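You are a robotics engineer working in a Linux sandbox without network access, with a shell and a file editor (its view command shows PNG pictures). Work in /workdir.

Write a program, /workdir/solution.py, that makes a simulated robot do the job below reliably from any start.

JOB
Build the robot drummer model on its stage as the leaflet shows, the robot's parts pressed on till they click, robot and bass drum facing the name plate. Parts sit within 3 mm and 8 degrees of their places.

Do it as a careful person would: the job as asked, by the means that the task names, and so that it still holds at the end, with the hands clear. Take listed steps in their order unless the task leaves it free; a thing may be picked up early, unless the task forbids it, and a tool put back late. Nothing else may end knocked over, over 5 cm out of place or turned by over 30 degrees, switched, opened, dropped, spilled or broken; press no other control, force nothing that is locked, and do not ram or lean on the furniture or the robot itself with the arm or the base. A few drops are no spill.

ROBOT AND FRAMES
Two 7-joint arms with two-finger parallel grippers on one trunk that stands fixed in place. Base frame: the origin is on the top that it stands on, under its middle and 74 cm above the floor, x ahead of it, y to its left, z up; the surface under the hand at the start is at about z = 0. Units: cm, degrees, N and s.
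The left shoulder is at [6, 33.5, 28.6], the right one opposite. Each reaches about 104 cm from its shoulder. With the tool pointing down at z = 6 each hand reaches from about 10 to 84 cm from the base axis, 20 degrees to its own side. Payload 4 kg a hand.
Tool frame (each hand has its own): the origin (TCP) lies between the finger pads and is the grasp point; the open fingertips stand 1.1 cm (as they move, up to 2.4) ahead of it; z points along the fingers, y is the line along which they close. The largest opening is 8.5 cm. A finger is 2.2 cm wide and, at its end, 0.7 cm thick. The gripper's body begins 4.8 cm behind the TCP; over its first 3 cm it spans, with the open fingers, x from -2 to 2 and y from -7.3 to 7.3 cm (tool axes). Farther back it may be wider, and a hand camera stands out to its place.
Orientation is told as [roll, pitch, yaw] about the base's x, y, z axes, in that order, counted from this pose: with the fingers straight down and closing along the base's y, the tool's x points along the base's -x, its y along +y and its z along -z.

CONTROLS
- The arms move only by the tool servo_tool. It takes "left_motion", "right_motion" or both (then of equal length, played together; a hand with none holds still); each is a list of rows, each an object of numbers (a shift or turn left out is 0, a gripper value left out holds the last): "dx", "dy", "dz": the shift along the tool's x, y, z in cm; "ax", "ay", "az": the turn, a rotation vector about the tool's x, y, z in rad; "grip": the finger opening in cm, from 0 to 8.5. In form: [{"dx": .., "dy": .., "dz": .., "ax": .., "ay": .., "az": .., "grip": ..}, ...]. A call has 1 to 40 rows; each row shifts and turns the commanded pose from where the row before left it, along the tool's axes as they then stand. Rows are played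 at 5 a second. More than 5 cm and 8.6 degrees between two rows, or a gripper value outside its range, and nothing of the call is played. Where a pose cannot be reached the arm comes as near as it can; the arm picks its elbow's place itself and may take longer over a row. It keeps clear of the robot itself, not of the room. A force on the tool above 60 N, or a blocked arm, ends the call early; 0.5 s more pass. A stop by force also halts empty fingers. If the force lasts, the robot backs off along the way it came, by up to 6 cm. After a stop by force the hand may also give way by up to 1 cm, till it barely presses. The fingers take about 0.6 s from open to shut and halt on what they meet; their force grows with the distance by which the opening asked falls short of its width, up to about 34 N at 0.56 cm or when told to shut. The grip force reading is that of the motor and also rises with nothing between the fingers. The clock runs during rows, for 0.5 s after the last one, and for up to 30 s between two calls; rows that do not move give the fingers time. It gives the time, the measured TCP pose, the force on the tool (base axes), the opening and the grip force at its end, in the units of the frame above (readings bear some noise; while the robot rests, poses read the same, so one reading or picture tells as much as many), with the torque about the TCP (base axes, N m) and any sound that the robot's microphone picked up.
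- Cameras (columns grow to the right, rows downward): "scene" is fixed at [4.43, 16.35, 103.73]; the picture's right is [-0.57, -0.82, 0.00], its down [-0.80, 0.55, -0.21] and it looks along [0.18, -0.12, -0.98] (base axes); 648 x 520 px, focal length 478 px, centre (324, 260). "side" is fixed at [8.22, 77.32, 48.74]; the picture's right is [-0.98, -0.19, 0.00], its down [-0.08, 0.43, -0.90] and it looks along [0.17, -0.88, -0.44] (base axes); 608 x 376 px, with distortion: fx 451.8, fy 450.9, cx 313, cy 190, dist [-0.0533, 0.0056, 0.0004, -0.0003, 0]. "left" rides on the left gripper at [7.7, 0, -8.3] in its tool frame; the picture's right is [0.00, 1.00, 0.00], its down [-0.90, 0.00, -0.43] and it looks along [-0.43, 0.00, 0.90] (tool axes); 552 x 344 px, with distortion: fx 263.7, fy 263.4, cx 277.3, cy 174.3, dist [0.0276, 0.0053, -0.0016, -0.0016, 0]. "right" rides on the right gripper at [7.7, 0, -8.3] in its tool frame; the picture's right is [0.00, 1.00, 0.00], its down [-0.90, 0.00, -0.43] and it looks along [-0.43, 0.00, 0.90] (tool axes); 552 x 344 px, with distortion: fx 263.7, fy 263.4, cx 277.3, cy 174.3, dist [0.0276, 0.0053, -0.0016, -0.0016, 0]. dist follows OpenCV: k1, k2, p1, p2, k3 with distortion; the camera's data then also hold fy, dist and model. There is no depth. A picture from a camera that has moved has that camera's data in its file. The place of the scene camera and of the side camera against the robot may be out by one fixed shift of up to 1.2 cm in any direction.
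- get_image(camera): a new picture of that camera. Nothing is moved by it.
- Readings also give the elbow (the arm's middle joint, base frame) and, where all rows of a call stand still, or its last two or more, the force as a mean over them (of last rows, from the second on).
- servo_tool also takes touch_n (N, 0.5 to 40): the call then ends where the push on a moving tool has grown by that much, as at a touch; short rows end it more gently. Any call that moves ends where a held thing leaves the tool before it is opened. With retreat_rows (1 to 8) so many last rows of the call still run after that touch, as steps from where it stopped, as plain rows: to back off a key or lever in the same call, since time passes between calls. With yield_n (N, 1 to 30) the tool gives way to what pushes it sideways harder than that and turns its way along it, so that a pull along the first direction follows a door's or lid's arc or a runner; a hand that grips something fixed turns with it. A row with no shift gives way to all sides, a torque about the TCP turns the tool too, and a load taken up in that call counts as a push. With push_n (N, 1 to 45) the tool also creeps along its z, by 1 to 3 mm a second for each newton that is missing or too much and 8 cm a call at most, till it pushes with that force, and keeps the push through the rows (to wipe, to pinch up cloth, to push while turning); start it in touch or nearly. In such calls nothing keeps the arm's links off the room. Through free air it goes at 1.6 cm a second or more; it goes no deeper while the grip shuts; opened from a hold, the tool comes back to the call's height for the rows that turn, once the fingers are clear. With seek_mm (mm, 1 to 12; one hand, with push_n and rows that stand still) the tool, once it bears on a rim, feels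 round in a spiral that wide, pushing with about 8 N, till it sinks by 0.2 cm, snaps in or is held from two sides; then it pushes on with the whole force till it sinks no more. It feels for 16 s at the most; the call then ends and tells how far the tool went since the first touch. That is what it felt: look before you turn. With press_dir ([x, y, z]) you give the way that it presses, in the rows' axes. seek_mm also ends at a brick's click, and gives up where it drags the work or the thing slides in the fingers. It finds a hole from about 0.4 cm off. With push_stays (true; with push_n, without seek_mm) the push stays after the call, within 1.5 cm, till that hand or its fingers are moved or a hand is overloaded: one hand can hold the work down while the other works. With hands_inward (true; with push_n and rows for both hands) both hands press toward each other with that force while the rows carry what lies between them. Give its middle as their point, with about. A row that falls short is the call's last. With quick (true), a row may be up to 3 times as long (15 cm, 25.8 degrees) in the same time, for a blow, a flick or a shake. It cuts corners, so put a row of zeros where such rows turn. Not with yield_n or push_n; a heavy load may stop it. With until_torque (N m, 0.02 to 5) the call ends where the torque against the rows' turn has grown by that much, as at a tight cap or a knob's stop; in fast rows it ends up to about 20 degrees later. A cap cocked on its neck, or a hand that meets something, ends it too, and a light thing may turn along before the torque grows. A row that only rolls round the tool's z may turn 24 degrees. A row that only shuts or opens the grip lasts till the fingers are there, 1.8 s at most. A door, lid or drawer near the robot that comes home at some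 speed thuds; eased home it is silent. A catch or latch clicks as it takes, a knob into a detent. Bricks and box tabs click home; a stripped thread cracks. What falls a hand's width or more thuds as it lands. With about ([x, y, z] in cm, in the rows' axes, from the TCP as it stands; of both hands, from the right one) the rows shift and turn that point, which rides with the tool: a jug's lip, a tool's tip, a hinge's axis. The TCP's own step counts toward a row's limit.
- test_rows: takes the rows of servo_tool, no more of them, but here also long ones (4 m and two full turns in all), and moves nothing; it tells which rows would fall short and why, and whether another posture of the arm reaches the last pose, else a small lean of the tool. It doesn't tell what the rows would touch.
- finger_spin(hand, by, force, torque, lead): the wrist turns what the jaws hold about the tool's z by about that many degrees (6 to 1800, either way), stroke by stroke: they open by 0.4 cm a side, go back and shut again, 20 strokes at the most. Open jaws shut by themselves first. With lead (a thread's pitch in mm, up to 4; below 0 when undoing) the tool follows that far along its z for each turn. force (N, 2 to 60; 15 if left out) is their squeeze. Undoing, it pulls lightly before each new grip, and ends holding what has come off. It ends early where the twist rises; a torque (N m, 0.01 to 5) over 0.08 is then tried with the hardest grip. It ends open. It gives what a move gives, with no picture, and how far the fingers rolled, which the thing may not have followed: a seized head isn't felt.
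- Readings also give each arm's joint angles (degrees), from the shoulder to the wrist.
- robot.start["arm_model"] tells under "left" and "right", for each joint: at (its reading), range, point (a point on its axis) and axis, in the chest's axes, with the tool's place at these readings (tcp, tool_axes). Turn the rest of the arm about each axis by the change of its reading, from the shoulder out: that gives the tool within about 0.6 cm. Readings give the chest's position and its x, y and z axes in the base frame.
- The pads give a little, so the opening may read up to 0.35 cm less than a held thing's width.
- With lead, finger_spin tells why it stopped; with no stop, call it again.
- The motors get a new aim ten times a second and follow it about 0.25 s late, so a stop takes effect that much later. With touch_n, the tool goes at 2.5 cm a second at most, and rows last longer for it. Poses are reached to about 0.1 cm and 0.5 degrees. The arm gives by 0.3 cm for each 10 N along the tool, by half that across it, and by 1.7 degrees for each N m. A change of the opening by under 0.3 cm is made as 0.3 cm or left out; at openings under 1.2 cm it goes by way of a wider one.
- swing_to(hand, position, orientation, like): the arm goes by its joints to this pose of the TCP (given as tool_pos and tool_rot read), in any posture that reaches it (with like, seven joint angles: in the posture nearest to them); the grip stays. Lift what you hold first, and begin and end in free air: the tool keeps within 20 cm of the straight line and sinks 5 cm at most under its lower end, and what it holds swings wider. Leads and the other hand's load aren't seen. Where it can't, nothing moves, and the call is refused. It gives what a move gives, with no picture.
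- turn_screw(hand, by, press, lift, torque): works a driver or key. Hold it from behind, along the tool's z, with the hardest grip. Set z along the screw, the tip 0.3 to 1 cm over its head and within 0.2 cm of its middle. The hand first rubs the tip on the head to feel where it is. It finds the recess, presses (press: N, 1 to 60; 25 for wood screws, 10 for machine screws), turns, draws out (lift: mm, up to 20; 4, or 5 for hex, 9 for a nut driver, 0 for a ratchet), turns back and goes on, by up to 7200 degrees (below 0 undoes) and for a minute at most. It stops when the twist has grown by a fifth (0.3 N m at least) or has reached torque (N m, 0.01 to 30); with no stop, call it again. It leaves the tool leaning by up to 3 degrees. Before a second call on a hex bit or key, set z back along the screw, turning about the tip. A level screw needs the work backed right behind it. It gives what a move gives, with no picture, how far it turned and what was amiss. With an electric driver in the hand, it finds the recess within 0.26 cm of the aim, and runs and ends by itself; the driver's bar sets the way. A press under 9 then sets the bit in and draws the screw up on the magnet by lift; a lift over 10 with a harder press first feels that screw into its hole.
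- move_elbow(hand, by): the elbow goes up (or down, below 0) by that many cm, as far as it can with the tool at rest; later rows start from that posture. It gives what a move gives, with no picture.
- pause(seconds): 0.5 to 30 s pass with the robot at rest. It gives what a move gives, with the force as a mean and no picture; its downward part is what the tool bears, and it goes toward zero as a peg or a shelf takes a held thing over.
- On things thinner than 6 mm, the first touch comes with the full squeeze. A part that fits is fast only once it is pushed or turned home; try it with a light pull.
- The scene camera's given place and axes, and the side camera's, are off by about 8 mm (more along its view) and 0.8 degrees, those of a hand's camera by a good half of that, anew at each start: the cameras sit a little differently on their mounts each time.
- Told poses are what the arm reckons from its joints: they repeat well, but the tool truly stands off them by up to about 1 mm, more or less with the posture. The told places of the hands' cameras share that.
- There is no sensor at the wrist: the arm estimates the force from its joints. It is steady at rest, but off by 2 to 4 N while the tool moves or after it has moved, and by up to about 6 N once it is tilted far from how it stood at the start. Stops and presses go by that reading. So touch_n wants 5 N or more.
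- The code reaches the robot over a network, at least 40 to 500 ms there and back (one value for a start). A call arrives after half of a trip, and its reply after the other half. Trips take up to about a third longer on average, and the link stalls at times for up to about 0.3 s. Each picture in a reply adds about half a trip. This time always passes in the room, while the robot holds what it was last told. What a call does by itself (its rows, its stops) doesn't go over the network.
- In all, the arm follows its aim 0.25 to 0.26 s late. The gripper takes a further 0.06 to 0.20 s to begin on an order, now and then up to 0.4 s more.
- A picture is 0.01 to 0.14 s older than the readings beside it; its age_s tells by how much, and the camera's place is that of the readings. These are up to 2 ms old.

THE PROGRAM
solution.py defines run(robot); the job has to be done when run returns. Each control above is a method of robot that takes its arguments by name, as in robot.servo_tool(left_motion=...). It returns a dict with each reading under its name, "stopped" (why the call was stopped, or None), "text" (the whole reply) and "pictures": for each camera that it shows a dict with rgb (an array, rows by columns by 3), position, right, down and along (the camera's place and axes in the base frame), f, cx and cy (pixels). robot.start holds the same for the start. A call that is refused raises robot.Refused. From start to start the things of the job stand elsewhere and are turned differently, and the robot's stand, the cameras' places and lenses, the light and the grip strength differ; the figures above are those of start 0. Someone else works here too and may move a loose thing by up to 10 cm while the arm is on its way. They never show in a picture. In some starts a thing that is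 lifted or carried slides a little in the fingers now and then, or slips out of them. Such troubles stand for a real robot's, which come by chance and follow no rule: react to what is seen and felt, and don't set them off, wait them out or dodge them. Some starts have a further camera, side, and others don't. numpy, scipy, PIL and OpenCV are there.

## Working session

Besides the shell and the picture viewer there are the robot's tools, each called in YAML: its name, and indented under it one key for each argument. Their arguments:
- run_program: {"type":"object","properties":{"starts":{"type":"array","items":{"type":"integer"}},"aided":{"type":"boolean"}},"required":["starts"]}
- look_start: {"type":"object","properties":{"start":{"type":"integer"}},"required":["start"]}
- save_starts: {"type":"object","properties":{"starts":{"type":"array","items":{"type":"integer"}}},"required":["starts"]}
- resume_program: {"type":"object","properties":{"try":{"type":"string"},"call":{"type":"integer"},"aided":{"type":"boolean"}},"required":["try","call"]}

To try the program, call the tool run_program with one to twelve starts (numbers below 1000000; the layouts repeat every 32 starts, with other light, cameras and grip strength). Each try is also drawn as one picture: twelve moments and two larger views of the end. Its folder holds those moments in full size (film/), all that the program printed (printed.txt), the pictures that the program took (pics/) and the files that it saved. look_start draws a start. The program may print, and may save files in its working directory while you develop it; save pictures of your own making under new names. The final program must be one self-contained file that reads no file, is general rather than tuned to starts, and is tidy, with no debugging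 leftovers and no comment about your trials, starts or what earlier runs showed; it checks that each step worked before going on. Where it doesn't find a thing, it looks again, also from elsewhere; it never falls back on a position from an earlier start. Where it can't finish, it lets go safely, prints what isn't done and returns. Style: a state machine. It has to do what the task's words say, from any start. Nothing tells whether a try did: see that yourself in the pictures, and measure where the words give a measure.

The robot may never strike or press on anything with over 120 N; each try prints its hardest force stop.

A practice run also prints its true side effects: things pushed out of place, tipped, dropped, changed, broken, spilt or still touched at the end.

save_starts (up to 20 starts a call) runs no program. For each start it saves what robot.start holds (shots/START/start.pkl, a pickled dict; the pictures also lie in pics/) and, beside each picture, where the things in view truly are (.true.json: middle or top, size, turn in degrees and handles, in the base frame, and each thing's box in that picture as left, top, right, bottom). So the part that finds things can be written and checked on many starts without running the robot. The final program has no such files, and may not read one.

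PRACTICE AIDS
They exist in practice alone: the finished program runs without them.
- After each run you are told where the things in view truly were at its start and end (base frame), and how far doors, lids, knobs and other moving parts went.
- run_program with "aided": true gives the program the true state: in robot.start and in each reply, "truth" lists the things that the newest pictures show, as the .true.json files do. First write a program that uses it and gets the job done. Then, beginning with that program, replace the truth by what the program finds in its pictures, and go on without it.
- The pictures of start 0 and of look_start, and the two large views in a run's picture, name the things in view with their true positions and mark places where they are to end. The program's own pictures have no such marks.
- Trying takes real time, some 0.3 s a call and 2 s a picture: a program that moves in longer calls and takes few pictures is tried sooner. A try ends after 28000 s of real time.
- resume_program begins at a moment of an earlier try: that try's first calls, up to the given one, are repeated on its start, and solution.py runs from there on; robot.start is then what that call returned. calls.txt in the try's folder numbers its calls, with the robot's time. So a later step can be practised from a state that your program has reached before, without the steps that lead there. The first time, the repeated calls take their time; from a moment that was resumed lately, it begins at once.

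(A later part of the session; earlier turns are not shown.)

```bash
cd /workdir && cat dev/src/50_scene.py dev/src/60_plans.py
```

```text
# ---------------------------------------------------------------------------------------------- scene


SEEN = 0.22  # the share of its edges that shows a thing to be there


def on_table(xs, ys, z, headings):
    places = np.array(list(itertools.product(xs, ys, [z])), float)
    return (pose(places)[:, None] @ turn(Z, np.array(headings))).reshape(-1, 4, 4)


def overlap(part, shape, frame):
    """Whether a shape at this pose takes up the same place as a part."""
    return max(np.mean(part.shape.distance(carry(inverse(part.pose) @ frame, shape.skin[0])) < 0.2),
               np.mean(shape.distance(carry(inverse(frame) @ part.pose, part.shape.skin[0])) < 0.2)) > 0.12


class Scene:
    """Finds the stage, the parts and the room's fittings, and keeps their poses up to date."""

    def __init__(self, cell):
        self.cell, self.random = cell, cell.random
        self.stage = Thing('stage', STAGE)
        self.parts = kit(self.stage)
        self.board = Thing('board', BOARD, berth=0)
        self.leaflet = Thing('leaflet', LEAFLET, berth=0.4)
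        self.furniture = Thing('furniture', FURNITURE, berth=0.5)
        self.rack = Thing('rack', RACK, shift(29), berth=2.4)
        self.trunk = Thing('trunk', TRUNK, EYE, berth=0.5)
        unseen = Shape(block(GREY, (0, 70), (-70, 70), (0, 12.5)), block(GREY, (0, 34), (-36, 36), (-9, 0), place=shift(46) @ LEAFLET_PLANE))
        self.unseen = Thing('what has not been seen yet', unseen, EYE)
        cell.things += [self.board, self.unseen, self.stage, self.leaflet, self.furniture, self.rack, self.trunk, *self.parts]

    def solids(self, skip=()):
        """The shapes and poses of what may hide a part."""
        return self.cell.solids([self.board, self.furniture, self.rack, self.unseen, *skip])

    def sights(self, pictures, skip=()):
        return [Sight(picture, self.solids(skip)) for picture in pictures]

    def tour(self):
        """Pictures of the whole table from all sides, each hand taking its own half."""
        pictures = []
        for hand in self.cell.hands[::-1]:
            for x, y, azimuth, elevation, distance in ((35, 2, 180, 55, 29), (35, 2, 90, 45, 32), (32, 30, 170, 60, 28),
                                                       (30, 30, 80, 62, 29), (19, 27, 0, 58, 29), (38, 31, -80, 55, 29),
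                                                       (18, 6, 10, 58, 29), (35, 0, -60, 70, 27), (45, 15, 150, 62, 28)):
                target = np.array([x, hand.side * y, 2])
                pictures.append(self.cell.look([hand], target, hand.side * azimuth, elevation, distance, [self.unseen]))
        return [picture for picture in pictures if picture]

    def find_room(self, pictures):
        """Finds the stage, calibrates the cameras on it, and then finds the board and the leaflet."""
        sights = self.sights(pictures, [self.stage, self.leaflet])
        mounts = {hand: Guess(EYE, 0.6, 0.6) for hand in self.cell.hands}
        self.find_stage(sights, mounts)
        sights = self.sights(pictures, [self.leaflet])
        starts = on_table(range(24, 44, 2), range(-12, 12, 2), 0, [0])
        board, agreement = find_sheet(sights, [GREEN], (-15.5, 15.5), (-39, 39), shift(z=BOARD_TOP), starts, self.random)
        if agreement < 0.3:
            raise Setback('the board is not to be seen')
        self.board.pose = self.furniture.pose = self.rack.pose = board
        starts = board @ on_table(range(15, 23), range(-12, 13, 2), 0, [0])
        leaflet, _ = find_sheet(sights, [CREAM, BROWN, BLUE, RED, YELLOW], (0, 20), (-21, 21), LEAFLET_PLANE, starts, self.random)
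        guess = Guess(leaflet, (1, 1, 0.01), (0.02, 0.02, 3))
        settle([(LEAFLET_FACE, guess, EYE)], pictures, self.solids([self.leaflet]), (10, 6, 4, 3))
        self.leaflet.pose = guess.pose
        self.unseen.pose = None

    def find_stage(self, sights, mounts=None):
        """Finds the stage anywhere on the board, and tells its front by the name plate and the pegs."""
        pictures = [sight.picture for sight in sights]
        starts = on_table(range(20, 50, 3), range(-20, 20, 3), BOARD_TOP, range(0, 180, 22))
        rough, _ = find_sheet(sights, [BROWN], (-11.8, 11.8), (-8.8, 8.8), shift(z=1.6), starts, self.random)
        guess = Guess(rough, (1, 1, 0.01), (0.02, 0.02, 3))
        found, counts = settle([(STAGE_FLOOR, guess, EYE)], pictures, [], (14, 10, 7, 5, 3), mounts)
        if share(found, counts) < 0.35:
            raise Setback('the stage is not to be seen')
        ways = [Guess(frame, (0.1, 0.1, 0.01), (0.02, 0.02, 0.3)) for frame in guess.pose @ turn(Z, [0, 180])]
        marks = [np.prod(settle([(STAGE_MARKS, way, EYE)], pictures, [(STAGE_FLOOR, guess.pose)], (2,), mounts), 0).sum()
                 for way in ways]
        guess = Guess(ways[np.argmax(marks)].first, (1, 1, 0.01), (0.02, 0.02, 3))
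        settle([(STAGE, guess, EYE)], pictures, [], (3, 2, 2), mounts)
        self.move_stage(guess.pose)
        for hand, mount in (mounts or {}).items():
            hand.mount = hand.mount @ mount.pose

    def headroom(self, shape, frames):
        """How far a shape at each pose is above what it could rest on."""
        supports = [thing for thing in (self.board, self.leaflet) if thing.pose is not None]
        gaps = [thing.shape.distance(carry(np.float32(inverse(thing.pose) @ frames), shape.tips)).min(1) for thing in supports]
        gaps.append(STAGE_SLAB.distance(carry(np.float32(inverse(self.stage.pose) @ frames), shape.tips)).min(1))
        return np.min(gaps, 0)

    def score(self, shape, frames, sights, count=260):
        """How well a resting shape at each pose explains the sights."""
        return likeness(shape, frames, sights, count) - 25 * np.maximum(np.abs(self.headroom(shape, frames)) - 0.1, 0)

    def fit(self, kind, seed, sights):
        """The score and the pose with which a kind of part best explains the sights around a seed point."""
        shape, random, count = kind.shape, self.random, 1500
        leans = np.concatenate([np.tile(EYE, (count // 2, 1, 1)), CUBE_TURNS[random.integers(24, size=count // 2)],
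                                pose(rotation=Rotation.random(2 * count, random_state=random).as_matrix())])
        anchors = 0.8 * random.choice(kind.keyed, len(leans)) + 0.2 * kind.keyed.mean(0)
        frames = pose(seed) @ turn(Z, random.uniform(0, 360, len(leans))) @ leans @ pose(-anchors)
        drops = self.headroom(shape, frames)
        frames[:, 2, 3] -= drops
        frames = frames[np.argsort(np.abs(drops) + random.random(len(drops)))[:count]]
        frames = frames[np.argsort(-likeness(shape, frames, sights, 50))[:12]]
        frames, _ = climb(lambda f: self.score(shape, f, sights, 70), frames, shape.centre, 0.6, 20, random)
        twins = frames[0] @ kind.twins
        frames = np.concatenate([frames[:4], twins[np.argsort(-likeness(shape, twins, sights))[:4]]])
        frames, _ = climb(lambda f: self.score(shape, f, sights, 100), frames, shape.centre, 0.4, 12, random)
        frames, scores = climb(lambda f: self.score(shape, f, sights), frames[:2], shape.centre, 0.2, 6, random)
        return scores[0], frames[0]

    def confirm(self, part, frame, sights):
        """Fits a part's edges from this pose and from its twins, and takes the best if enough of them are there."""
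        pictures, results = [sight.picture for sight in sights], []
        twins = frame @ part.kind.twins
        scores = likeness(part.shape, twins, sights)
        for index in np.argsort(-scores)[:6]:
            if results and scores[index] < 0.6 * scores.max():
                break
            guess = part.kind.guess(twins[index], 0.4, 10)
            found, counts = settle([(part.shape, guess, EYE)], pictures, self.solids([part]), (5, 3, 2))
            merit = self.score(part.shape, guess.pose[None], sights)[0] + 0.15 * ((found - 0.3) * counts).sum()
            results.append((merit, guess.pose, share(found, counts)))
        merit, frame, seen = max(results, key=lambda result: result[0])
        if seen > SEEN:
            lead = merit - max((other for other, twin, _ in results if not part.kind.alike(frame, twin)), default=merit / 2)
            part.pose, part.pictures, part.certain = frame, pictures, lead > 16 and len(pictures) > 1
        return seen > SEEN

    def find_parts(self, parts, pictures):
        """Looks for these parts wherever the pictures show something that the known things do not explain."""
        for part in parts:
            part.pose = None
        coloured = [part for part in parts if part.shape is not STAND]
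        for batch, by_colour in ((coloured, True), (parts, True), (parts, False)):
            batch = [part for part in batch if part.pose is None and (by_colour or part.shape is STAND)]
            if not batch:
                continue
            sights = self.sights(pictures)
            keys = {part.kind.key for part in batch}
            seeds = blobs(sights, keys, self.cell.solids([self.unseen])) if by_colour else dict.fromkeys(keys, self.poles(sights))
            found = [(*self.fit(kind, seed, facing(sights, seed)), kind, seed)
                     for kind in dict.fromkeys(part.kind for part in batch) for seed in seeds[kind.key]]
            for score, frame, kind, seed in sorted(found, key=lambda entry: -entry[0]):
                part = next((part for part in batch if part.kind is kind and part.pose is None), None)
                if part and score > 6 and not any(other.pose is not None and overlap(other, kind.shape, frame) for other in batch):
                    self.confirm(part, frame, facing(sights, seed))

    def poles(self, sights):
        """The likeliest places for the middle of a stand that is upright, or leans on the leaflet."""
        upright = on_table(np.arange(0, 58, 0.45), np.arange(-47, 47, 0.45), 0, [0])
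        upright[:, 2, 3] -= self.board.shape.distance(carry(inverse(self.board.pose), upright[:, :3, 3] + 2 * Z)) - 2
        tips = carry(self.leaflet.pose @ LEAFLET_PLANE, self.random.uniform((2, -21, 0.3), (13, 21, 0.3), (15000, 3)))
        rises = np.arcsin(np.minimum((tips[:, 2] - 1) / 10.75, 1))
        leaning = pose(tips) @ turn(Z, self.random.uniform(-80, 80, len(tips))) @ turn(Y, 90 - np.degrees(rises)) @ shift(z=-10.75)
        frames = np.concatenate([upright, leaning])
        scores = np.concatenate([likeness(STAND, chunk, sights, 30) for chunk in np.array_split(frames, 12)])
        return apart(carry(frames[np.argsort(-scores)[:300]], 5.5 * Z[None])[:, 0], 8)

    def inspect(self, part):
        """Looks at a part from close by, from as many sides as it takes. Returns whether it is there."""
        target, pictures = part.centre, []
        front = np.degrees(np.arctan2(-part.pose[1, 1], -part.pose[0, 1]))
        for side in (20, 120, -100, 190, 70):
            pictures += filter(None, [self.cell.look(self.cell.free_hands, target, front + side, 42, 18, [part])])
            if len(pictures) < 2:
                continue
            sights = self.sights(pictures, [part])
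            if not (self.confirm(part, part.pose, sights) or self.confirm(part, self.fit(part.kind, target, sights)[1], sights)):
                self.find_parts([part], pictures)
                if part.pose is None:
                    return self.search(part, target, pictures)
                target = part.centre
            if part.certain:
                break
        return len(pictures) > 1

    def search(self, part, spot, pictures=()):
        """Looks for a part all round the spot where it was last. Returns whether it was found."""
        pictures = list(pictures)
        for azimuth in (180, 60, -60):
            pictures += filter(None, [self.cell.look(self.cell.free_hands, spot * (1, 1, 0), azimuth, 62, 30, [part])])
        self.find_parts([part], pictures)
        return part.pose is not None

    def refine(self, part, pictures):
        """Sharpens a part's pose. Returns whether the last picture shows the part where it was."""
        guess = part.kind.guess(part.pose, 0.3, 6)
        found, counts = settle([(part.shape, guess, EYE)], pictures, self.solids([part]), (7, 4, 3, 2))
        if share(found[0, -1], counts[0, -1]) < SEEN:
            return False
        gap = self.headroom(part.shape, guess.pose[None])[0]
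        part.pose = shift(z=-0.6 * gap * (abs(gap) < 0.4)) @ guess.pose
        return True

    def locate_load(self, hand, pictures):
        """Measures how the part sits in the fingers, where it may have slid. Returns whether it was seen."""
        part, sights, results = hand.load, self.sights(pictures, [hand.load]), []
        starts = hand.tool @ from_motion(self.random.normal(size=(8, 6)) * np.linspace(0, (1.2, 0, 1.2, 0, 0.3, 0), 8))
        slid, _ = climb(lambda tools: likeness(part.shape, tools @ hand.hold, sights), starts, (0, 0, 1.5),
                        (0.5, 0.1, 0.5), (2, 14, 2), self.random, rounds=7)
        for frame, favour in ((part.pose, 1.15), (slid[0] @ hand.hold, 1)):
            _, guess, offset = model = hand.model(frame)
            seen = share(*settle([model], pictures, self.solids([part]), (7, 4, 3, 2)))
            results.append((seen * favour, guess.pose @ offset))
        seen, frame = max(results, key=lambda result: result[0])
        if seen > SEEN:
            part.pose = frame
        return seen > SEEN

    def model(self, part, stage):
        """A part as it is to be fitted, in a hand or on its seat."""
        for hand in self.cell.hands:
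            if hand.load is part:
                return hand.model(part.pose)
        return part.shape, part.kind.guess(part.seat, *(0.04, 0.4) if part.done else (0.12, 2), stage, part.pose), EYE

    def measure(self, parts, pictures):
        """Fits the stage and these parts together. Returns whether the stage, and each part, were seen."""
        stage = Guess(self.stage.pose, (0.4, 0.4, 0.03), (0.1, 0.1, 1.5))
        models = [(STAGE, stage, EYE), *(self.model(part, stage) for part in parts)]
        found, counts = settle(models, pictures, self.solids([self.stage, *parts]), (7, 4, 3, 2, 2))
        seen = [share(*row) > SEEN for row in zip(found, counts)]
        if seen[0]:
            self.move_stage(stage.pose)
            for part, (_, guess, offset) in itertools.compress(zip(parts, models[1:]), seen[1:]):
                part.pose = guess.pose @ offset
        return seen

    def measure_seat(self, part, pictures):
        """Fits the stage, a part and what it stands on. Returns whether the stage and the part were seen."""
        return all(self.measure([part] if part.parent is self.stage else [part, part.parent], pictures)[:2])

    def find_stage_again(self, pictures):
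        if not self.measure([], pictures)[0]:
            self.find_stage(self.sights(pictures, [self.stage]))

    def move_stage(self, frame):
        for part in self.parts:
            if part.seated:
                part.pose = frame @ inverse(self.stage.pose) @ part.pose
        self.stage.pose = frame

    def unseat(self, part):
        """Counts a part as loose again, with all that stands on it."""
        part.seated = part.clicked = part.done = part.certain = False
        for child in self.parts:
            if child.parent is part and child.seated:
                self.unseat(child)

    def watch(self, hand):
        """Brings the other hand's camera to where it sees the held part and its peg across the view of this hand's own."""
        part = hand.load
        hovering, target = shift(z=1.2) @ part.seat, part.seat[:3, 3] + Z
        tool = hovering @ inverse(hand.hold)
        bearings = np.array(list(itertools.product(range(0, 360, 15), (18, 28, 40, 55), (16, 20, 25))))
        eyes = target + bearings[:, 2:] * directions(bearings)
        solids = [*self.solids([part]), (gripper(hand.width), tool)]
        hidden = [blocked(point, eyes, solids, 0) for point in (target, target, *carry(hovering, part.shape.skin[0][:14]))]
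        across = angle(directions(bearings), unit((tool @ hand.camera)[:3, 3] - target))
        costs = 8 * np.mean(hidden, 0) + ((across - 90) / 30) ** 2 + bearings[:, 1:] @ (0.04, 0.25)
        self.cell.aim_camera([hand.other], target, bearings, costs)

    def round_stage(self, elevation, distance):
        """Pictures of the stage from three sides."""
        skip = [self.stage, *(part for part in self.parts if part.seated)]
        views = [self.cell.look(self.cell.free_hands, self.stage.centre + 4 * Z, azimuth, elevation, distance, skip)
                 for azimuth in (-95, 180, 95)]
        return [picture for picture in views if picture]


# ---------------------------------------------------------------------------------------------- plans

PASSING_COST = 5


class Planner:
    """Chooses grasps that serve both where a part lies and at its seat, if need be by way of the other hand."""

    def __init__(self, cell):
        self.cell, self.random = cell, cell.random

    def costs(self, hand, tools, widths, part, slack=0.0):
        """What it costs to work on a part at each tool pose, and to come and go; inf where that cannot be done."""
        visits = ((tools, 0), (tools, SPARE), (tools @ shift(z=-2.5), SPARE), (tools @ BACK, SPARE), (LIFT @ tools, 0))
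        tilt = angle(tools[:, :3, 2], -Z)
        leeway = np.min([hand.leeway(frames) for frames, _ in visits[1:]], 0)
        room = np.where((tilt < 72) & (leeway > 4), 2.0, 0)
        for width, (frames, spare) in itertools.product(np.unique(widths), visits):
            alive = np.flatnonzero((room > 0) & (widths == width))
            room[alive] = np.minimum(room[alive], self.cell.clearance(hand, frames[alive], width + spare, skip=[part]) + slack)
        return np.where(room > 0, (tilt / 40) ** 2 + 12 / np.maximum(leeway, 1) + 0.4 / (np.abs(room) + 0.15), np.inf)

    def table(self, hand, part, frame):
        """The costs of all the grasps (turns x grasps) on a part at this pose."""
        grasps, widths, _ = part.kind.grasps
        tools = frame @ part.kind.spins[:, None] @ grasps
        return self.costs(hand, tools.reshape(-1, 4, 4), np.tile(widths, len(tools)), part).reshape(tools.shape[:2])

    def picks(self, part):
        """Ways to pick a part up, the best first: a hand, its pose in the part's frame and the width there."""
        grasps, widths, costs = part.kind.grasps
        at_seat = {hand: self.table(hand, part, part.seat).min(0) for hand in self.cell.hands}
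        here = {hand: self.table(hand, part, part.pose) + costs + self.random.random(len(costs)) * part.tries for hand in at_seat}
        options = [((here[hand] + at_seat[hand]).flat[index], hand, index)
                   for hand in here for index in cheapest((here[hand] + at_seat[hand]).ravel(), 4)]
        if min((option[0] for option in options), default=np.inf) > 7 + PASSING_COST:
            for hand, table in here.items():
                for width in np.unique(widths):
                    for index in cheapest(np.where(widths == width, table, np.inf).ravel(), 4):
                        hold = inverse(part.kind.spins[index // len(grasps)] @ grasps[index % len(grasps)])
                        onward = [meeting[0] for meeting in self.meetings(hand, part, hold, width, at_seat[hand.other])]
                        options.append((table.flat[index] + PASSING_COST + min(onward, default=30), hand, index))
        return [(hand, part.kind.spins[index // len(grasps)] @ grasps[index % len(grasps)], widths[index % len(grasps)])
                for _, hand, index in sorted(options, key=lambda option: option[0])[:8]]

    def seats(self, hand):
        """The tool poses that would put the part in the hand on its seat, the best first."""
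        tools = hand.load.seat @ hand.load.kind.spins @ inverse(hand.hold)
        return tools[cheapest(self.costs(hand, tools, hand.width, hand.load, slack=0.2) + 0.2 * hand.effort(tools), 4)]

    def meetings(self, giver, part, hold, width, at_seat):
        """Ways to pass a part on, the best first: cost, the giver's pose, the taker's grasp and its width."""
        taker, (grasps, widths, costs), spins = giver.other, part.kind.grasps, part.kind.spins
        grasps = (spins[:, None] @ grasps).reshape(-1, 4, 4)
        widths, costs = np.tile(widths, len(spins)), np.tile(costs + at_seat, len(spins))
        spread = angle((hold @ grasps)[:, :3, 2], Z)
        costs = np.where((spread > 55) & (spread < 155), costs + ((spread - 95) / 35) ** 2, np.inf)
        room = np.where(np.isfinite(costs), 1.5, 0)
        for other_width, (opening, spare, back) in itertools.product(np.unique(widths), ((0, SPARE, 0), (SPARE, 0, 0), (0, SPARE, 2.5))):
            mine, theirs = gripper(width + opening), gripper(other_width + spare)
            for first, second, flip in ((mine, theirs, False), (theirs, mine, True)):
                alive = np.flatnonzero((room > 0.25) & (widths == other_width))
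                between = hold @ grasps[alive] @ shift(z=-back)
                room[alive] = np.minimum(room[alive], first.gap(second, inverse(between) if flip else between))
        costs = np.where(room > 0.25, costs + 1 / np.maximum(room, 0.25), np.inf)
        meetings = []
        for index in cheapest(costs, 3):
            meetings += [(costs[index] + cost, tool, grasps[index], widths[index])
                         for cost, tool in self.meeting_places(giver, part, hold, hold @ grasps[index])]
        return sorted(meetings, key=lambda meeting: meeting[0])

    def meeting_places(self, giver, part, hold, between):
        """Costs and poses of the giver at which both hands can stand, this far apart, in free air."""
        taker, count = giver.other, 3000
        middle = axes(between[:3, 2] + Z, (between[:3, 2] - Z) * giver.side)
        sways = spin(self.random.normal(size=(count, 3)) * (0.45, 0.45, 0.7))
        tools = pose(self.random.uniform((22, -20, 9), (46, 20, 24), (count, 3)), sways @ axes(-Z, Y) @ middle.T)
        stands = ((giver, tools), (giver, tools @ BACK), (taker, tools @ between), (taker, tools @ between @ BACK))
        leeway = np.min([hand.leeway(frames) for hand, frames in stands], 0)
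        costs = np.where(leeway > 5, 15 / np.maximum(leeway, 1) + 0.08 * tools[:, 2, 3], np.inf)
        order = cheapest(costs, 120)
        for hand, frames in stands:
            order = order[self.cell.clearance(hand, frames[order], OPEN, (part.shape, hold) if hand is giver else None, [part]) > 2]
        gaps = length(giver.links(tools[order])[:, :-2, None] - taker.links(tools[order] @ between)[:, None, :-2]).min((1, 2))
        return [(costs[index], tools[index]) for index in order[gaps > 2 * LINK_RADIUS + 5][:2]]

    def presses(self, part):
        """Hands and poses for pressing a part home with the shut fingertips, the best first."""
        leans = (turn(Z, np.arange(0, 360, 30))[:, None] @ turn(Y, [0, -12, 12])).reshape(-1, 4, 4)
        tools = part.seat @ shift(z=part.kind.crown + 0.4) @ leans @ pose(rotation=TOOL_DOWN) @ shift(z=-fingertip_reach(0))
        costs = np.concatenate([self.costs(hand, tools, 0.0, part) + 0.25 * hand.effort(tools) + angle(tools[:, :3, 2], -Z) / 10
                                for hand in self.cell.hands])
        return [(self.cell.hands[index // len(tools)], tools[index % len(tools)]) for index in cheapest(costs, 5)]

    def rests(self, hand):
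        """Tool poses that hold the part just over a free spot of the board, upright if that can be done."""
        part, count = hand.load, 400
        turns = [hand.aim[:3, :3], hand.hold[:3, :3].T, axes(-Z, hand.aim[:3, 0] + 0.1)]
        choice = self.random.integers(3, size=count)
        tools = pose(self.random.uniform((22, -32, 0), (46, 32, 0), (count, 3)), spin(self.random.uniform(-3, 3, (count, 1)) * Z) @ np.array(turns)[choice])
        tools[:, 2, 3] = BOARD_TOP + 0.6 - carry(tools @ hand.hold, part.shape.tips)[..., 2].min(1)
        free = self.cell.clearance(hand, shift(z=2) @ tools, hand.width + SPARE, (part.shape, hand.hold), [part]) > 2.3
        costs = self.costs(hand, tools, hand.width, part) + 0.3 * hand.effort(tools) + 4 * (choice != 1)
        return tools[cheapest(np.where(free, costs, np.inf), 5)]
```

```bash
cd /workdir && cat dev/src/70_builder.py
```

```text
# -------------------------------------------------------------------------------------- state machine

State = enum.Enum('State', 'SURVEY CHOOSE FIND PICK CARRY PASS_ON LINE_UP SEAT PRESS CHECK SET_DOWN RECOVER REVIEW FINISH')

HOVER = PEG + 0.35  # the height of a part over its seat while it is lined up
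TOUCH, SETTLING, COAXING, CLICKING = 6, 8, 12, 28  # forces
EMPTY = 0.3  # an opening with nothing between the fingers
MOST_TRIES = 8


class Builder:
    """Builds the model. Each state is a method that returns the next state; a setback leads to RECOVER."""

    def __init__(self, robot):
        self.cell = Cell(robot)
        self.scene = Scene(self.cell)
        self.planner = Planner(self.cell)
        self.part = self.hand = None
        self.surveys = self.reviews = self.setbacks = 0
        self.passes = self.misses = self.stumbles = 0  # since the part was picked up

    def run(self):
        state = State.SURVEY
        while state:
            try:
                state = getattr(self, state.name.lower())()
            except (Setback, self.cell.robot.Refused) as trouble:
                print(f'{state.name}, {self.part.name if self.part else "stage"}: {trouble}')
                self.setbacks += 1
                self.stumbles += 1
                if self.part:
                    self.part.tries += 1
                state = State.RECOVER if self.setbacks < 60 else State.FINISH

    def survey(self):
        """Looks over the whole table and finds everything that is not yet in its place."""
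        scene = self.scene
        self.surveys += 1
        if self.surveys == 1:
            for hand in self.cell.hands:
                hand.servo(glide(hand.aim, shift(x=min(34 - hand.aim[0, 3], 0), z=2) @ hand.aim))
        pictures = scene.tour()
        if scene.board.pose is None:
            scene.find_room(pictures)
        else:
            scene.find_stage_again(pictures)
        scene.find_parts([part for part in scene.parts if not part.seated], pictures)
        return State.CHOOSE

    def choose(self):
        """Takes the first part in the leaflet's order that is still to do and has something to stand on."""
        if self.scene.board.pose is None:
            return State.SURVEY if self.surveys < 3 else State.FINISH
        self.part = next((part for part in self.scene.parts if not part.done and part.tries < MOST_TRIES
                          and (part.parent is self.scene.stage or part.parent.done)), None)
        if self.part is None:
            return State.REVIEW
        return State.CHECK if self.part.seated else State.FIND

    def find(self):
        """Makes sure where the part lies and which way round."""
        part = self.part
        for twin in self.scene.parts:
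            if twin.kind is part.kind and not twin.seated and twin.pose is not None and (part.pose is None or part.tries % 2):
                part.trade(twin)
        if part.pose is not None and (part.certain or self.scene.inspect(part)):
            return State.PICK
        part.tries += 2
        return State.SURVEY if self.surveys < 6 else State.CHOOSE

    def pick(self):
        part = self.part
        for hand, grasp, width in self.planner.picks(part):
            if self.cell.try_to_go(hand, part.pose @ grasp @ BACK, width + SPARE):
                break
        else:
            raise Setback('there is no way to grip it')
        self.hand, part.certain = hand, False
        self.passes = self.misses = self.stumbles = 0
        if not self.scene.refine(part, [*part.pictures[:3], hand.picture()]):
            raise Setback('it is not where it was')
        self.close_on(hand, grasp, width)
        hand.slide(LIFT @ hand.aim, step=0.8)
        return State.CARRY

    def close_on(self, hand, grasp, width):
        """Feels its way to the grasp, shuts the fingers and checks that they hold something of the right width."""
        tool = self.part.pose @ grasp
        hand.slide(tool @ shift(z=-2.5), touch_n=TOUCH + 2)
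        if hand.slide(tool, step=0.35, touch_n=TOUCH + 1):
            if length(hand.tool[:3, 3] - tool[:3, 3]) > 0.45:
                raise Setback('the fingers met something on the way')
            hand.slide(hand.aim @ shift(z=-0.15))
        hand.grip(0)
        if abs(hand.width - width) > 0.45:
            hand.grip(width + SPARE)
            raise Setback('the fingers did not close on it')
        hand.take(self.part)

    def let_go(self, hand):
        hand.load = None
        hand.grip(hand.width + SPARE)
        hand.slide(hand.aim @ BACK, step=1.2)

    def feel_load(self):
        if self.hand.width < EMPTY:
            raise Setback('it has slipped from the fingers')

    def carry(self):
        """Takes the part to its seat if the grasp allows, and has the other hand's camera watch."""
        hand = self.hand
        self.feel_load()
        self.scene.locate_load(hand, [hand.picture()])
        if self.stumbles > 2 or self.part.tries >= MOST_TRIES:
            return State.SET_DOWN
        if any(self.cell.try_to_go(hand, LIFT @ tool) for tool in self.planner.seats(hand)):
            self.scene.watch(hand)
            return State.LINE_UP
        return State.PASS_ON if self.passes < 2 else State.SET_DOWN

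    def pass_on(self):
        """Hands the part over to the other hand."""
        part, giver, taker = self.part, self.hand, self.hand.other
        self.passes += 1
        at_seat = self.planner.table(taker, part, part.seat).min(0)
        for _, tool, grasp, width in self.planner.meetings(giver, part, giver.hold, giver.width, at_seat):
            if self.cell.try_to_go(giver, tool) and self.cell.try_to_go(taker, part.pose @ grasp @ BACK, width + SPARE):
                break
        else:
            return State.SET_DOWN
        self.feel_load()
        pictures = self.cell.pictures(taker)
        if not (self.scene.locate_load(giver, pictures) and self.scene.refine(part, pictures)):
            raise Setback('the other hand does not see it')
        self.close_on(taker, grasp, width)
        self.hand = taker
        self.let_go(giver)
        return State.CARRY

    def measure_load(self):
        """Measures the held part against its seat, in pictures from both hands."""
        self.feel_load()
        pictures = self.cell.pictures(self.hand)
        if not self.scene.locate_load(self.hand, pictures):
            raise Setback('it is not to be seen in the fingers')
        if not self.scene.measure_seat(self.part, pictures):
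            raise Setback('its seat is not where it was')

    def over_seat(self, height):
        """The aim that holds the part this far over its seat."""
        return shift(z=height) @ self.part.seat @ inverse(self.part.pose) @ self.hand.aim

    def line_up(self):
        """Holds the socket just over the peg."""
        for _ in range(5):
            self.measure_load()
            sideways, height, degrees = self.part.misfit
            if sideways < 0.15 and PEG < height < HOVER + 0.4 and degrees < 3:
                return State.SEAT
            if degrees > 12 or sideways > 2:
                raise Setback('it has shifted in the fingers')
            if height > HOVER + 1 or height < PEG + 0.1:
                self.hand.slide(self.over_seat(HOVER + 0.6), touch_n=TOUCH + 2)
            self.hand.slide(self.over_seat(HOVER), step=0.3, still=2, touch_n=TOUCH + 2)
        raise Setback('it does not hold still over its peg')

    def seat(self):
        """Lowers the part onto its peg by touch, pushes it home and lets go. After a miss it tries a little to one side."""
        part, hand = self.part, self.hand
        nudge = pose(turn(Z, 137 * self.misses)[:3, 0] * 0.09 * np.sqrt(max(self.misses - 1, 0)))
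        centred = length(carry(inverse(hand.hold), 0.7 * fingertip_reach(hand.width) * Z[None])[0, :2]) < 1.3
        self.cell.sounds = ''
        hand.slide(nudge @ self.over_seat(HOVER - 0.1), still=1)
        hand.slide(shift(z=-0.35 - part.misfit[1]) @ hand.aim, step=0.12, touch_n=TOUCH)
        if centred and part.misfit[1] > 0.3:
            hand.push(COAXING)
        if part.misfit[1] < 0.62:
            hand.push(CLICKING if part.kind.crown and centred else SETTLING)
            self.measure_load()
        if part.misfit[1] > (0.55 if part.kind.crown else 0.3) or part.misfit[2] > 9:
            hand.slide(shift(z=2) @ hand.aim, step=0.6)
            self.misses += 1
            if self.misses % 5 == 0:
                raise Setback('it does not go onto its peg')
            return State.LINE_UP
        part.seated, part.clicked = True, 'snap' in self.cell.sounds
        self.let_go(hand)
        return State.CHECK

    def check(self):
        """Looks whether the part sits in its place."""
        part, scene = self.part, self.scene
        if not (scene.measure_seat(part, self.cell.pictures(self.hand)) and part.in_place):
            part.pose = part.seat
            pictures = scene.round_stage(40, 24)
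            scene.find_stage_again(pictures)
            if not (scene.measure_seat(part, pictures) and part.in_place):
                scene.unseat(part)
                raise Setback('it does not sit in its place')
        if part.kind.crown and not part.clicked:
            return State.PRESS
        part.done = True
        return State.CHOOSE

    def press(self):
        """Presses one of the robot's parts home with the shut fingertips."""
        part = self.part
        for hand, tool in self.planner.presses(part):
            if self.cell.try_to_go(hand, LIFT @ tool, 0):
                break
        else:
            raise Setback('there is no way to press it')
        self.hand, self.cell.sounds = hand, ''
        hand.slide(shift(z=0.6) @ tool, touch_n=TOUCH + 2)
        hand.slide(shift(z=-0.9) @ tool, step=0.15, touch_n=TOUCH)
        hand.push(CLICKING + 2 * part.tries)
        part.clicked = 'snap' in self.cell.sounds
        hand.slide(shift(z=1.5) @ LIFT @ tool)
        hand.grip(4)
        if not part.clicked:
            raise Setback('it did not click')
        return State.CHECK

    def set_down(self):
        """Puts the part on a free spot of the board, to take it anew."""
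        hand = self.hand
        self.part.tries += 1
        for tool in self.planner.rests(hand):
            if self.cell.try_to_go(hand, LIFT @ tool):
                hand.slide(shift(z=-1.5) @ tool, step=0.3, touch_n=TOUCH)
                self.let_go(hand)
                return State.CHOOSE
        raise Setback('there is no place to put it down')

    def recover(self):
        """Draws the hands back, and finds out whether the part is still held and the stage still in its place."""
        scene = self.scene
        for hand in self.cell.hands:
            if hand.load and hand.width < EMPTY:
                hand.load.pose = shift(z=2 - hand.load.centre[2]) @ hand.load.pose
                hand.load = None
            self.cell.withdraw(hand)
        if scene.board.pose is not None and not scene.measure([], self.cell.pictures(self.cell.hands[0]))[0]:
            scene.find_stage_again(scene.round_stage(55, 28))
        return State.CARRY if self.hand and self.hand.load else State.CHOOSE

    def review(self):
        """Looks the whole model over; what has come out of place is done again."""
        scene, done = self.scene, [part for part in self.scene.parts if part.done]
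        self.reviews += 1
        seen = scene.measure(done, scene.round_stage(35, 24))
        doubtful = [part for part, there in zip(done, seen[1:]) if not (there and part.in_place)]
        for part in doubtful:
            part.done = False
        return State.CHOOSE if doubtful and self.reviews < 4 else State.FINISH

    def finish(self):
        """Takes the hands clear and tells what is not done."""
        for hand in self.cell.hands * 2:
            with contextlib.suppress(Setback, self.cell.robot.Refused):
                if hand.load:
                    hand.slide(shift(z=-hand.load.centre[2]) @ hand.aim, step=0.7, touch_n=TOUCH + 2)
                    self.let_go(hand)
                self.cell.withdraw(hand)
                self.cell.park(hand, lambda park: abs(abs(park[1, 3]) - 38))
        missing = [part.name for part in self.scene.parts if not part.done]
        print('Not done: ' + ', '.join(missing) if missing else 'The drummer is built.')


def run(robot):
    Builder(robot).run()
```

```bash
cd /workdir && sed -n 75,112p dev/src/40_motion.py; cat dev/src/20_models.py dev/src/21_parts.py dev/src/22_kit.py
```

```text
        reach = tools[:, :3, 3] - self.wrist * tools[:, :3, 2] - self.shoulder
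        span = length(reach)
        a, b = self.upper_arm, self.forearm
        heading = np.arctan2(reach[:, 1], reach[:, 0])
        lift = np.arccos(reach[:, 2] / span) - np.arccos(np.clip((a * a + span ** 2 - b * b) / (2 * a * span), -1, 1))
        bend = np.arccos(np.clip((span ** 2 - a * a - b * b) / (2 * a * b), -1, 1))
        plane = spin(heading[:, None] * Z)
        m = np.swapaxes(plane @ spin((lift + bend)[:, None] * Y), 1, 2) @ tools[:, :3, :3] * (-1, -1, 1)
        joints = np.c_[heading, lift, 0 * lift, bend, np.arctan2(m[:, 1, 2], m[:, 0, 2]),
                       np.arccos(np.clip(m[:, 2, 2], -1, 1)), np.arctan2(m[:, 2, 1], -m[:, 2, 0])]
        return np.degrees(joints), self.shoulder + a * (plane @ spin(lift[:, None] * Y))[:, :, 2]

    def leeway(self, tools):
        """Degrees that are left to the nearest joint limit; below zero where a pose is out of reach."""
        joints = self.posture(tools)[0]
        return np.minimum(joints - JOINT_LOW, JOINT_HIGH - joints).min(1)

    def effort(self, tools):
        """Roughly how many seconds it takes to get to each pose."""
        joints = self.posture(np.concatenate([self.aim[None], tools]))[0]
        return np.abs(joints[1:] - joints[0]).max(1) / 40 + length(tools[:, :3, 3] - self.aim[:3, 3]) / 20

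    def links(self, tools):
        """Centres of the balls that stand for the arm's links."""
        elbows = self.posture(tools)[1]
        wrists, flanges = (tools[:, :3, 3] - back * tools[:, :3, 2] for back in (self.wrist, 18))
        lines = (((self.shoulder + elbows) / 2, elbows, 5), (elbows, wrists, 7), (wrists, flanges, 3))
        return np.concatenate([np.linspace(a, b, count, axis=1) for a, b, count in lines], 1)

    def take(self, part):
        self.load = part
        self.first_hold = self.hold

    def model(self, frame):
        """The load as it is to be fitted from this pose on: it can slide and swing between the pads, but not across them."""
        guess = Guess(self.tool, (0.4, 0.1, 0.4), (1.2, 8, 1.2), start=frame @ inverse(self.first_hold))
        return self.load.shape, guess, self.first_hold

# --------------------------------------------------------------------------------------------- models

OPEN = 8.5
SPARE = 1.5  # how much wider than a part the fingers open to take it


def fingertip_reach(width):
    """How far the fingertips stand ahead of the TCP at this opening."""
    return np.sqrt(5.75 ** 2 - (width / 2 - 0.57) ** 2) - 3.3


def gripper(width):
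    return gripper_shape(round(min(float(width), OPEN), 1))


@functools.cache
def gripper_shape(width):
    def prism(half, *outline):
        return Piece(DARK, [(x, y, z) for x in (-half, half) for y, z in outline])

    y, z, shut = width / 2, fingertip_reach(width), 1 - width / OPEN
    knuckle = (6.8 - 0.65 * shut ** 2, -8.7 + 2.5 * shut)
    finger = (block(DARK, (-1.1, 1.1), (y, y + 0.8), (z - 3.75, z)),
              prism(0.8, (y + 0.7, z - 0.5), (y + 1.3, z - 0.9), (y + 1.4, z - 4), (y + 0.7, z - 4)),
              prism(1.35, (y + 0.2, z - 3.8), (y + 1.4, z - 3.1), (y + 3.1, z - 4.7), (y + 3.1, z - 5.6), (y + 0.2, z - 5)),
              prism(1.95, (y + 0.15, z - 4.1), (y + 1.2, z - 3.8), (y + 1.5, z - 4.7), (2.2, -8), (0.7, -7.6)),
              prism(1.3, (y + 3.15, z - 5), knuckle, (knuckle[0] - 0.3, knuckle[1] - 0.7), (3, -9.2), (y + 1, z - 5)))
    return Shape(*mirrored(*finger, flip=(1, -1, 1)),
                 block(DARK, (-2, 2), (-3.7, 3.7), (-8, -6.3)),
                 disc(DARK, 3.9, (-16, -7.8)),
                 block(DARK, (-5.4, -3), (-1.5, 1.5), (-12.5, -8.5)),
                 block(DARK, (3, 9.8), (-2, 2), (-12.5, -7.6)),
                 block(GREY, (0, 7.5), (-4.6, 4.6), (-18, -14.5)))


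def drum(radius, bottom, top, *foot):
    return Shape(disc(RED, radius - 0.09, (bottom + 0.24, top - 0.2)),
                 disc(STEEL, radius, (bottom, bottom + 0.24)),
                 disc(STEEL, radius, (top - 0.2, top)),
                 disc(RED, radius - 0.12, (bottom - 0.002, bottom)),
                 disc(SHINE, radius, (top, top + 0.002)),
                 disc(CREAM, radius - 0.11, (top + 0.002, top + 0.004)), *foot)


def pedestal(radius):
    return disc(STEEL, radius, (0, 1.1)), disc(SHINE, radius, (1.1, 1.102))


def cymbal(radius):
    return Shape(disc(YELLOW, radius, (0.08, 0.35), 1.04),
                 disc(YELLOW, 1.04, (0.35, 0.8), 0.65),
                 disc(YELLOW, 0.65, (0.8, 1.6)))


def hoop(colour, radius, y):
    return rod(colour, (0, y[0], 3.9), (0, y[1], 3.9), radius)


def square_peg(x, y, z):
    return block(STEEL, (x - 0.25, x + 0.25), (y - 0.25, y + 0.25), (z, z + PEG))


def round_peg(x, y, z):
    return disc(STEEL, 0.24, (z, z + PEG), at=(x, y))


# A part's origin is the mouth of its socket, its z is up and its front faces -y.
PEG = 0.9
LEGS = Shape(block(BLUE, (-1.8, 1.8), (-1.2, 1.2), (3.4, 4.6), 0.22),
             square_peg(0, 0, 4.6),
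             block(DARK, (-1.2, 1.2), (-1.2, 1.2), (0, 1.2), 0.15),
             disc(DARK, 1.7, (2.8, 3.45)),
             disc(STEEL, 0.4, (1.2, 2.8)),
             *mirrored(block(BLUE, (0.55, 1.75), (-3.6, -1.2), (3.4, 4.5), 0.27),
                       block(STEEL, (0.65, 1.55), (-3.57, -2.6), (0.7, 3.5), 0.2),
                       block(YELLOW, (0.45, 1.85), (-4.6, -2.4), (0, 0.8), 0.24)))
TORSO = Shape(block(BLUE, (-2, 2), (-1.4, 1.4), (0, 4), 0.32),
              block(PANEL, (-1.3, 1.3), (-1.43, -1.4), (1.2, 3.1)),
              disc(DARK, 0.8, (4, 4.4)),
              square_peg(0, 0, 4.4),
              *mirrored(block(DARK, (2, 3.9), (-0.7, 0.7), (2, 2.4), 0.08), square_peg(3.15, 0, 2.4)))
ARM = Shape(block(BLUE, (-0.75, 0.75), (-0.75, 0.75), (0, 1.55), 0.26),
            block(STEEL, (-0.45, 0.45), (-2.2, -0.75), (0, 1.05), 0.2),
            block(BLUE, (-0.6, 0.6), (-3.4, -2.2), (0, 1.25), 0.28),
            block(YELLOW, (-0.5, 0.5), (-4.28, -3.4), (0, 1.18), 0.27),
            rod(BROWN, (0, -3.85, 0.85), (0, -5.8, 2.8), 0.15))
HEAD = Shape(block(BLUE, (-1.4, 1.4), (-1.3, 1.3), (0, 2.45), 0.31),
             block(PANEL, (-1.1, 1.1), (-1.33, -1.3), (0.4, 1.9)),
             *mirrored(rod(DARK, (1.4, 0, 1.2), (1.88, 0, 1.2), 0.79),
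                       rod(YELLOW, (0.55, -1.33, 1.35), (0.55, -1.36, 1.35), 0.3),
                       rod(DARK, (1.76, 0, 1.7), (1.55, 0, 2.46), 0.15),
                       rod(DARK, (1.55, 0, 2.46), (0.87, 0, 2.8), 0.15),
                       rod(DARK, (0.87, 0, 2.8), (0, 0, 2.89), 0.15)))
SNARE = drum(2.2, 3.6, 4.88, *pedestal(1.5), disc(STEEL, 0.24, (1.1, 3.6)))
FLOOR_TOM = drum(2.3, 1.2, 5.2, disc(STEEL, 1.5, (0, 1.2)))
LARGE_TOM = drum(2, 1.1, 3.5, disc(STEEL, 1, (0, 1.1)))
SMALL_TOM = drum(1.5, 1.1, 2.7, disc(STEEL, 1, (0, 1.1)))
BASS = Shape(block(DARK, (-2, 2), (-1.8, 1.8), (0, 1.1), 0.17),
             hoop(RED, 2.7, (-1.73, 1.73)), hoop(RED, 2.68, (2, 2.002)),
             hoop(STEEL, 2.78, (-2, -1.73)), hoop(STEEL, 2.78, (1.73, 2)),
             hoop(CREAM, 2.68, (-2.002, -2)), hoop(DARK, 1.17, (-2.004, -2.002)), hoop(YELLOW, 0.39, (-2.006, -2.004)),
             disc(STEEL, 0.25, (6.6, 7.4)),
             block(STEEL, (-3.2, 3.2), (-0.55, 0.55), (7.4, 7.8)),
             *mirrored(round_peg(2.6, 0, 7.8)))
STAND = Shape(*pedestal(1.39), disc(STEEL, 0.24, (1.1, 10.75)), disc(DARK, 0.58, (4.5, 6.5)), disc(DARK, 0.7, (9.4, 9.9)))
STAGE_MARKS = Shape(block(YELLOW, (-3.55, 3.55), (-9.51, -9.5), (0.25, 1.25)),
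                    square_peg(0, 5.8, 1.6), square_peg(0, -5.2, 1.6),
                    *mirrored(round_peg(6.6, 2.8, 1.6), round_peg(9.8, -5.2, 1.6)))
STAGE_SLAB = Shape(block(DARK, (-12.5, 12.5), (-9.5, 9.5), (0, 1.6), 0.45))
STAGE_FLOOR = Shape(*STAGE_SLAB.pieces,
                    block(BROWN, (-11.8, 11.8), (-8.8, 8.8), (1.6, 1.602)),
                    *mirrored(block(CREAM, (10.89, 11.11), (-8.11, 8.11), (1.602, 1.604))),
                    *mirrored(block(CREAM, (-11.11, 11.11), (7.89, 8.11), (1.602, 1.604)), flip=(1, -1, 1)))
STAGE = Shape(*STAGE_FLOOR.pieces, *STAGE_MARKS.pieces)
BOARD_TOP = 0.9
BOARD = Shape(block(GREEN, (-15.5, 15.5), (-39, 39), (0, BOARD_TOP)), block(GREY, (-60, 60), (-90, 90), (-4, 0)))
# Counted from the board's middle: the wall, what stands off either end of the table, and the rack above it.
FURNITURE = Shape(block(GREY, (39.5, 45), (-90, 90), (0, 90)),
                  block(CREAM, (-13.5, 19), (47.6, 80), (0, 9.2)), block(CREAM, (-15, 38), (-85, -47.6), (0, 4)))
RACK = Shape(Piece(BROWN, block(BROWN, (4.8, 40), (-55, 55), (66.8, 100), 0.1).points))
LEAFLET_PLANE = turn(Y, -54)
LEAFLET, LEAFLET_FACE = (Shape(block(CREAM, (0, 34), (-21, 21), (-depth, 0), place=LEAFLET_PLANE)) for depth in (4, 0.05))
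TRUNK = Shape(disc(GREY, 4.8, (0, 9)), block(DARK, (-10, 6.5), (-3, 3), (9, 13.5)), rod(DARK, (0, 0, 10), (-6, 0, 90), 3),
              *mirrored(disc(GREY, 4.8, (0, 33), at=(6, 33.3)), flip=(1, -1, 1)))


class Kind:
    """A sort of part: its shape, the colours that give it away and the places where it can be gripped.

    A grip is a point, the line along which the fingers close, the width there and a cost. The robot's parts
    click, and have a crown: the height of the spot over the socket that can be pressed.
    """

    def __init__(self, shape, key, grips, is_round=False, crown=None):
        self.shape, self.key, self.grips, self.is_round, self.crown = shape, key, grips, is_round, crown
        self.spins = turn(Z, np.arange(0, 360, 20) if is_round else [0])

    def guess(self, frame, shifts, leans, parent=None, start=None):
        return Guess(frame, shifts, (leans, leans, 0.1 if self.is_round else max(leans, 2.5)), parent, start)

    def alike(self, frame, other, degrees=30):
        """Whether two poses show the part turned the same way."""
        return (angle(frame[:3, :3].T, other[:3, :3].T)[2 * self.is_round:] < degrees).all()

    def keyed(self):
        """The points of the skin that have the key colours."""
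        points, _, owners, _ = self.shape.skin
        return points[np.isin(self.shape.colours[owners], self.key)]

    def twins(self):
        """The turns about its main body that may leave a part looking much the same."""
        heart = (self.keyed.min(0) + self.keyed.max(0)) / 2
        turns = turn(X, [0, 90, 180]) if self.is_round else CUBE_TURNS
        return pose(heart) @ turns @ pose(-heart)

    def grasps(self):
        """The tool poses, in the part's frame, from which the fingers can close on it; their widths and costs."""
        found = []
        bites = (1.3, 0.8, 0.4, 0.1) if self.is_round else (1.3, 0.8, 0.4, 0.1, -0.2)
        for (centre, across, width, cost), bite in itertools.product(self.grips, bites):
            first = axes(X if across is Z else -Z, np.cross(across, X if across is Z else -Z))
            tools = pose(centre) @ turn(across, np.arange(0, 181, 15) if self.is_round else np.arange(0, 360, 10))
            tools = (tools @ pose(rotation=first) @ shift(z=bite - fingertip_reach(width)))[:, None] @ turn(Z, [0, 180])
            tools = tools.reshape(-1, 4, 4)
            for opening, back, need in ((width + 0.3, 0, 0.04), *((width + SPARE, back, 0.2) for back in (0, 1.5, 3, 5))):
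                tools = tools[gripper(opening).gap(self.shape, inverse(tools @ shift(z=-back))) > need]
            touching = gripper(width - 0.3).gap(self.shape, inverse(tools)) < -0.1
            found += [(tool, width, cost + 0.7 / (bite + 0.35)) for tool in tools[touching]]
        return tuple(np.array(column) for column in zip(*found))


class Thing:
    """Something in the room, with its pose if that is known, and the berth that the hands give it."""

    def __init__(self, name, shape, place=None, berth=0.15):
        self.name, self.shape, self.pose, self.berth = name, shape, place, berth

    @property
    def centre(self):
        return carry(self.pose, self.shape.centre[None])[0]


class Part(Thing):
    """A part of the model, its seat on its parent, and how far it has got."""

    def __init__(self, name, kind, parent, seat):
        super().__init__(name, kind.shape)
        self.kind, self.parent, self.offset = kind, parent, shift(*seat)
        self.pictures = []  # those that show it where it now lies
        self.certain = False  # whether they leave no doubt which way round it lies
        self.seated = self.clicked = self.done = False
        self.tries = 0

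    @property
    def seat(self):
        """Where the part belongs; a round part keeps the turn that it has."""
        seat = self.parent.pose @ self.offset
        if self.kind.is_round and self.pose is not None:
            return pose(seat[:3, 3], axes(seat[:3, 2], np.cross(self.pose[:3, 1], self.pose[:3, 2] + 1.01 * seat[:3, 2])))
        return seat

    @property
    def misfit(self):
        """How far the part is from its seat: sideways and upward in cm, and in degrees."""
        error = to_motion(inverse(self.seat) @ self.pose)
        return length(error[:2]), error[2], np.degrees(length(error[3:]))

    @property
    def in_place(self):
        """Whether it sits on its seat; a part that is still to be pressed home may stand a little proud."""
        sideways, height, degrees = self.misfit
        proud = 0.5 if self.kind.crown and not self.clicked else 0
        return np.hypot(sideways, max(height - proud, -height, 0)) < 0.28 and degrees < 7

    def trade(self, twin):
        """Swaps places with a part of the same kind."""
        for name in ('pose', 'pictures', 'certain'):
            mine = getattr(self, name)
            setattr(self, name, getattr(twin, name))
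            setattr(twin, name, mine)


def drum_kind(shape, radius, bottom, top, foot):
    grips = [((0, 0, (bottom + top) / 2), X, 2 * radius, 0), ((0, 0, top - 0.5), X, 2 * radius, 0.5),
             ((0, 0, -0.2), X, 2 * foot, 1)]
    return Kind(shape, (RED, CREAM), grips, is_round=True)


def cymbal_kind(radius):
    return Kind(cymbal(radius), (YELLOW,), [((0, 0, 1.25), X, 1.3, 0), ((0, 0, 0.1), X, 2 * radius, 8)], is_round=True)


def kit(stage):
    """The parts in the leaflet's order."""
    legs = Part('legs', Kind(LEGS, (BLUE,), [((0, 0, 4), X, 3.6, 0), ((0, -2.4, 3.95), X, 3.5, 3), ((0, 0, 0.6), X, 2.4, 4),
                                             ((0, -1.2, 3.95), Y, 4.8, 3), ((0, -2.9, 2.25), Z, 4.5, 3)], crown=5.5),
                stage, (0, 5.8, 1.6))
    torso = Part('torso', Kind(TORSO, (BLUE,), [((0, 0, 2.9), Y, 2.85, 0), ((0, 0, 1.1), Y, 2.85, 1), ((0, 0, 0.5), X, 4, 2),
                                                 ((2.2, 0, 2), Z, 4, 3), ((-2.2, 0, 2), Z, 4, 3)],
                               crown=5.3), legs, (0, 0, 4.6))
    arm = Kind(ARM, (BLUE,), [((0, -2.9, 0.65), X, 1.2, 0), ((0, 0.3, 0.78), Z, 1.55, 1), ((0, 0.3, 0.78), X, 1.5, 2),
                              ((0, -2.2, 0.63), Z, 1.25, 2)], crown=1.55)
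    head = Kind(HEAD, (BLUE,), [((0, 0, 1.3), Y, 2.65, 0), ((0, 0, 1.2), X, 3.8, 0.5)], crown=2.5)
    bass = Part('bass drum', Kind(BASS, (RED, CREAM), [((0, 0, 5.1), Y, 4, 0), ((0, 0, 3.9), X, 5.6, 2)]), stage, (0, -5.2, 1.6))
    stand = Kind(STAND, (DARK,), [((0, 0, 9.65), X, 1.4, 2), ((0, 0, 5.5), X, 1.2, 0), ((0, 0, 0.6), X, 2.8, 1)], is_round=True)
    stands = [Part(f'{size} cymbal\'s stand', stand, stage, (x, -5.2, 1.6)) for size, x in (('large', -9.8), ('small', 9.8))]
    return [legs, torso,
            Part('right arm', arm, torso, (-3.15, 0, 2.4)), Part('left arm', arm, torso, (3.15, 0, 2.4)),
            Part('head', head, torso, (0, 0, 4.4)),
            Part('snare drum', drum_kind(SNARE, 2.2, 3.6, 4.9, 1.5), stage, (6.6, 2.8, 1.6)),
            Part('floor tom', drum_kind(FLOOR_TOM, 2.3, 1.2, 5.2, 1.5), stage, (-6.6, 2.8, 1.6)),
            bass,
            Part('large tom', drum_kind(LARGE_TOM, 2, 1.1, 3.5, 1), bass, (-2.6, 0, 7.8)),
            Part('small tom', drum_kind(SMALL_TOM, 1.5, 1.1, 2.7, 1), bass, (2.6, 0, 7.8)),
            *stands,
            Part('large cymbal', cymbal_kind(2.9), stands[0], (0, 0, 9.9)),
            Part('small cymbal', cymbal_kind(2.1), stands[1], (0, 0, 9.9))]
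```

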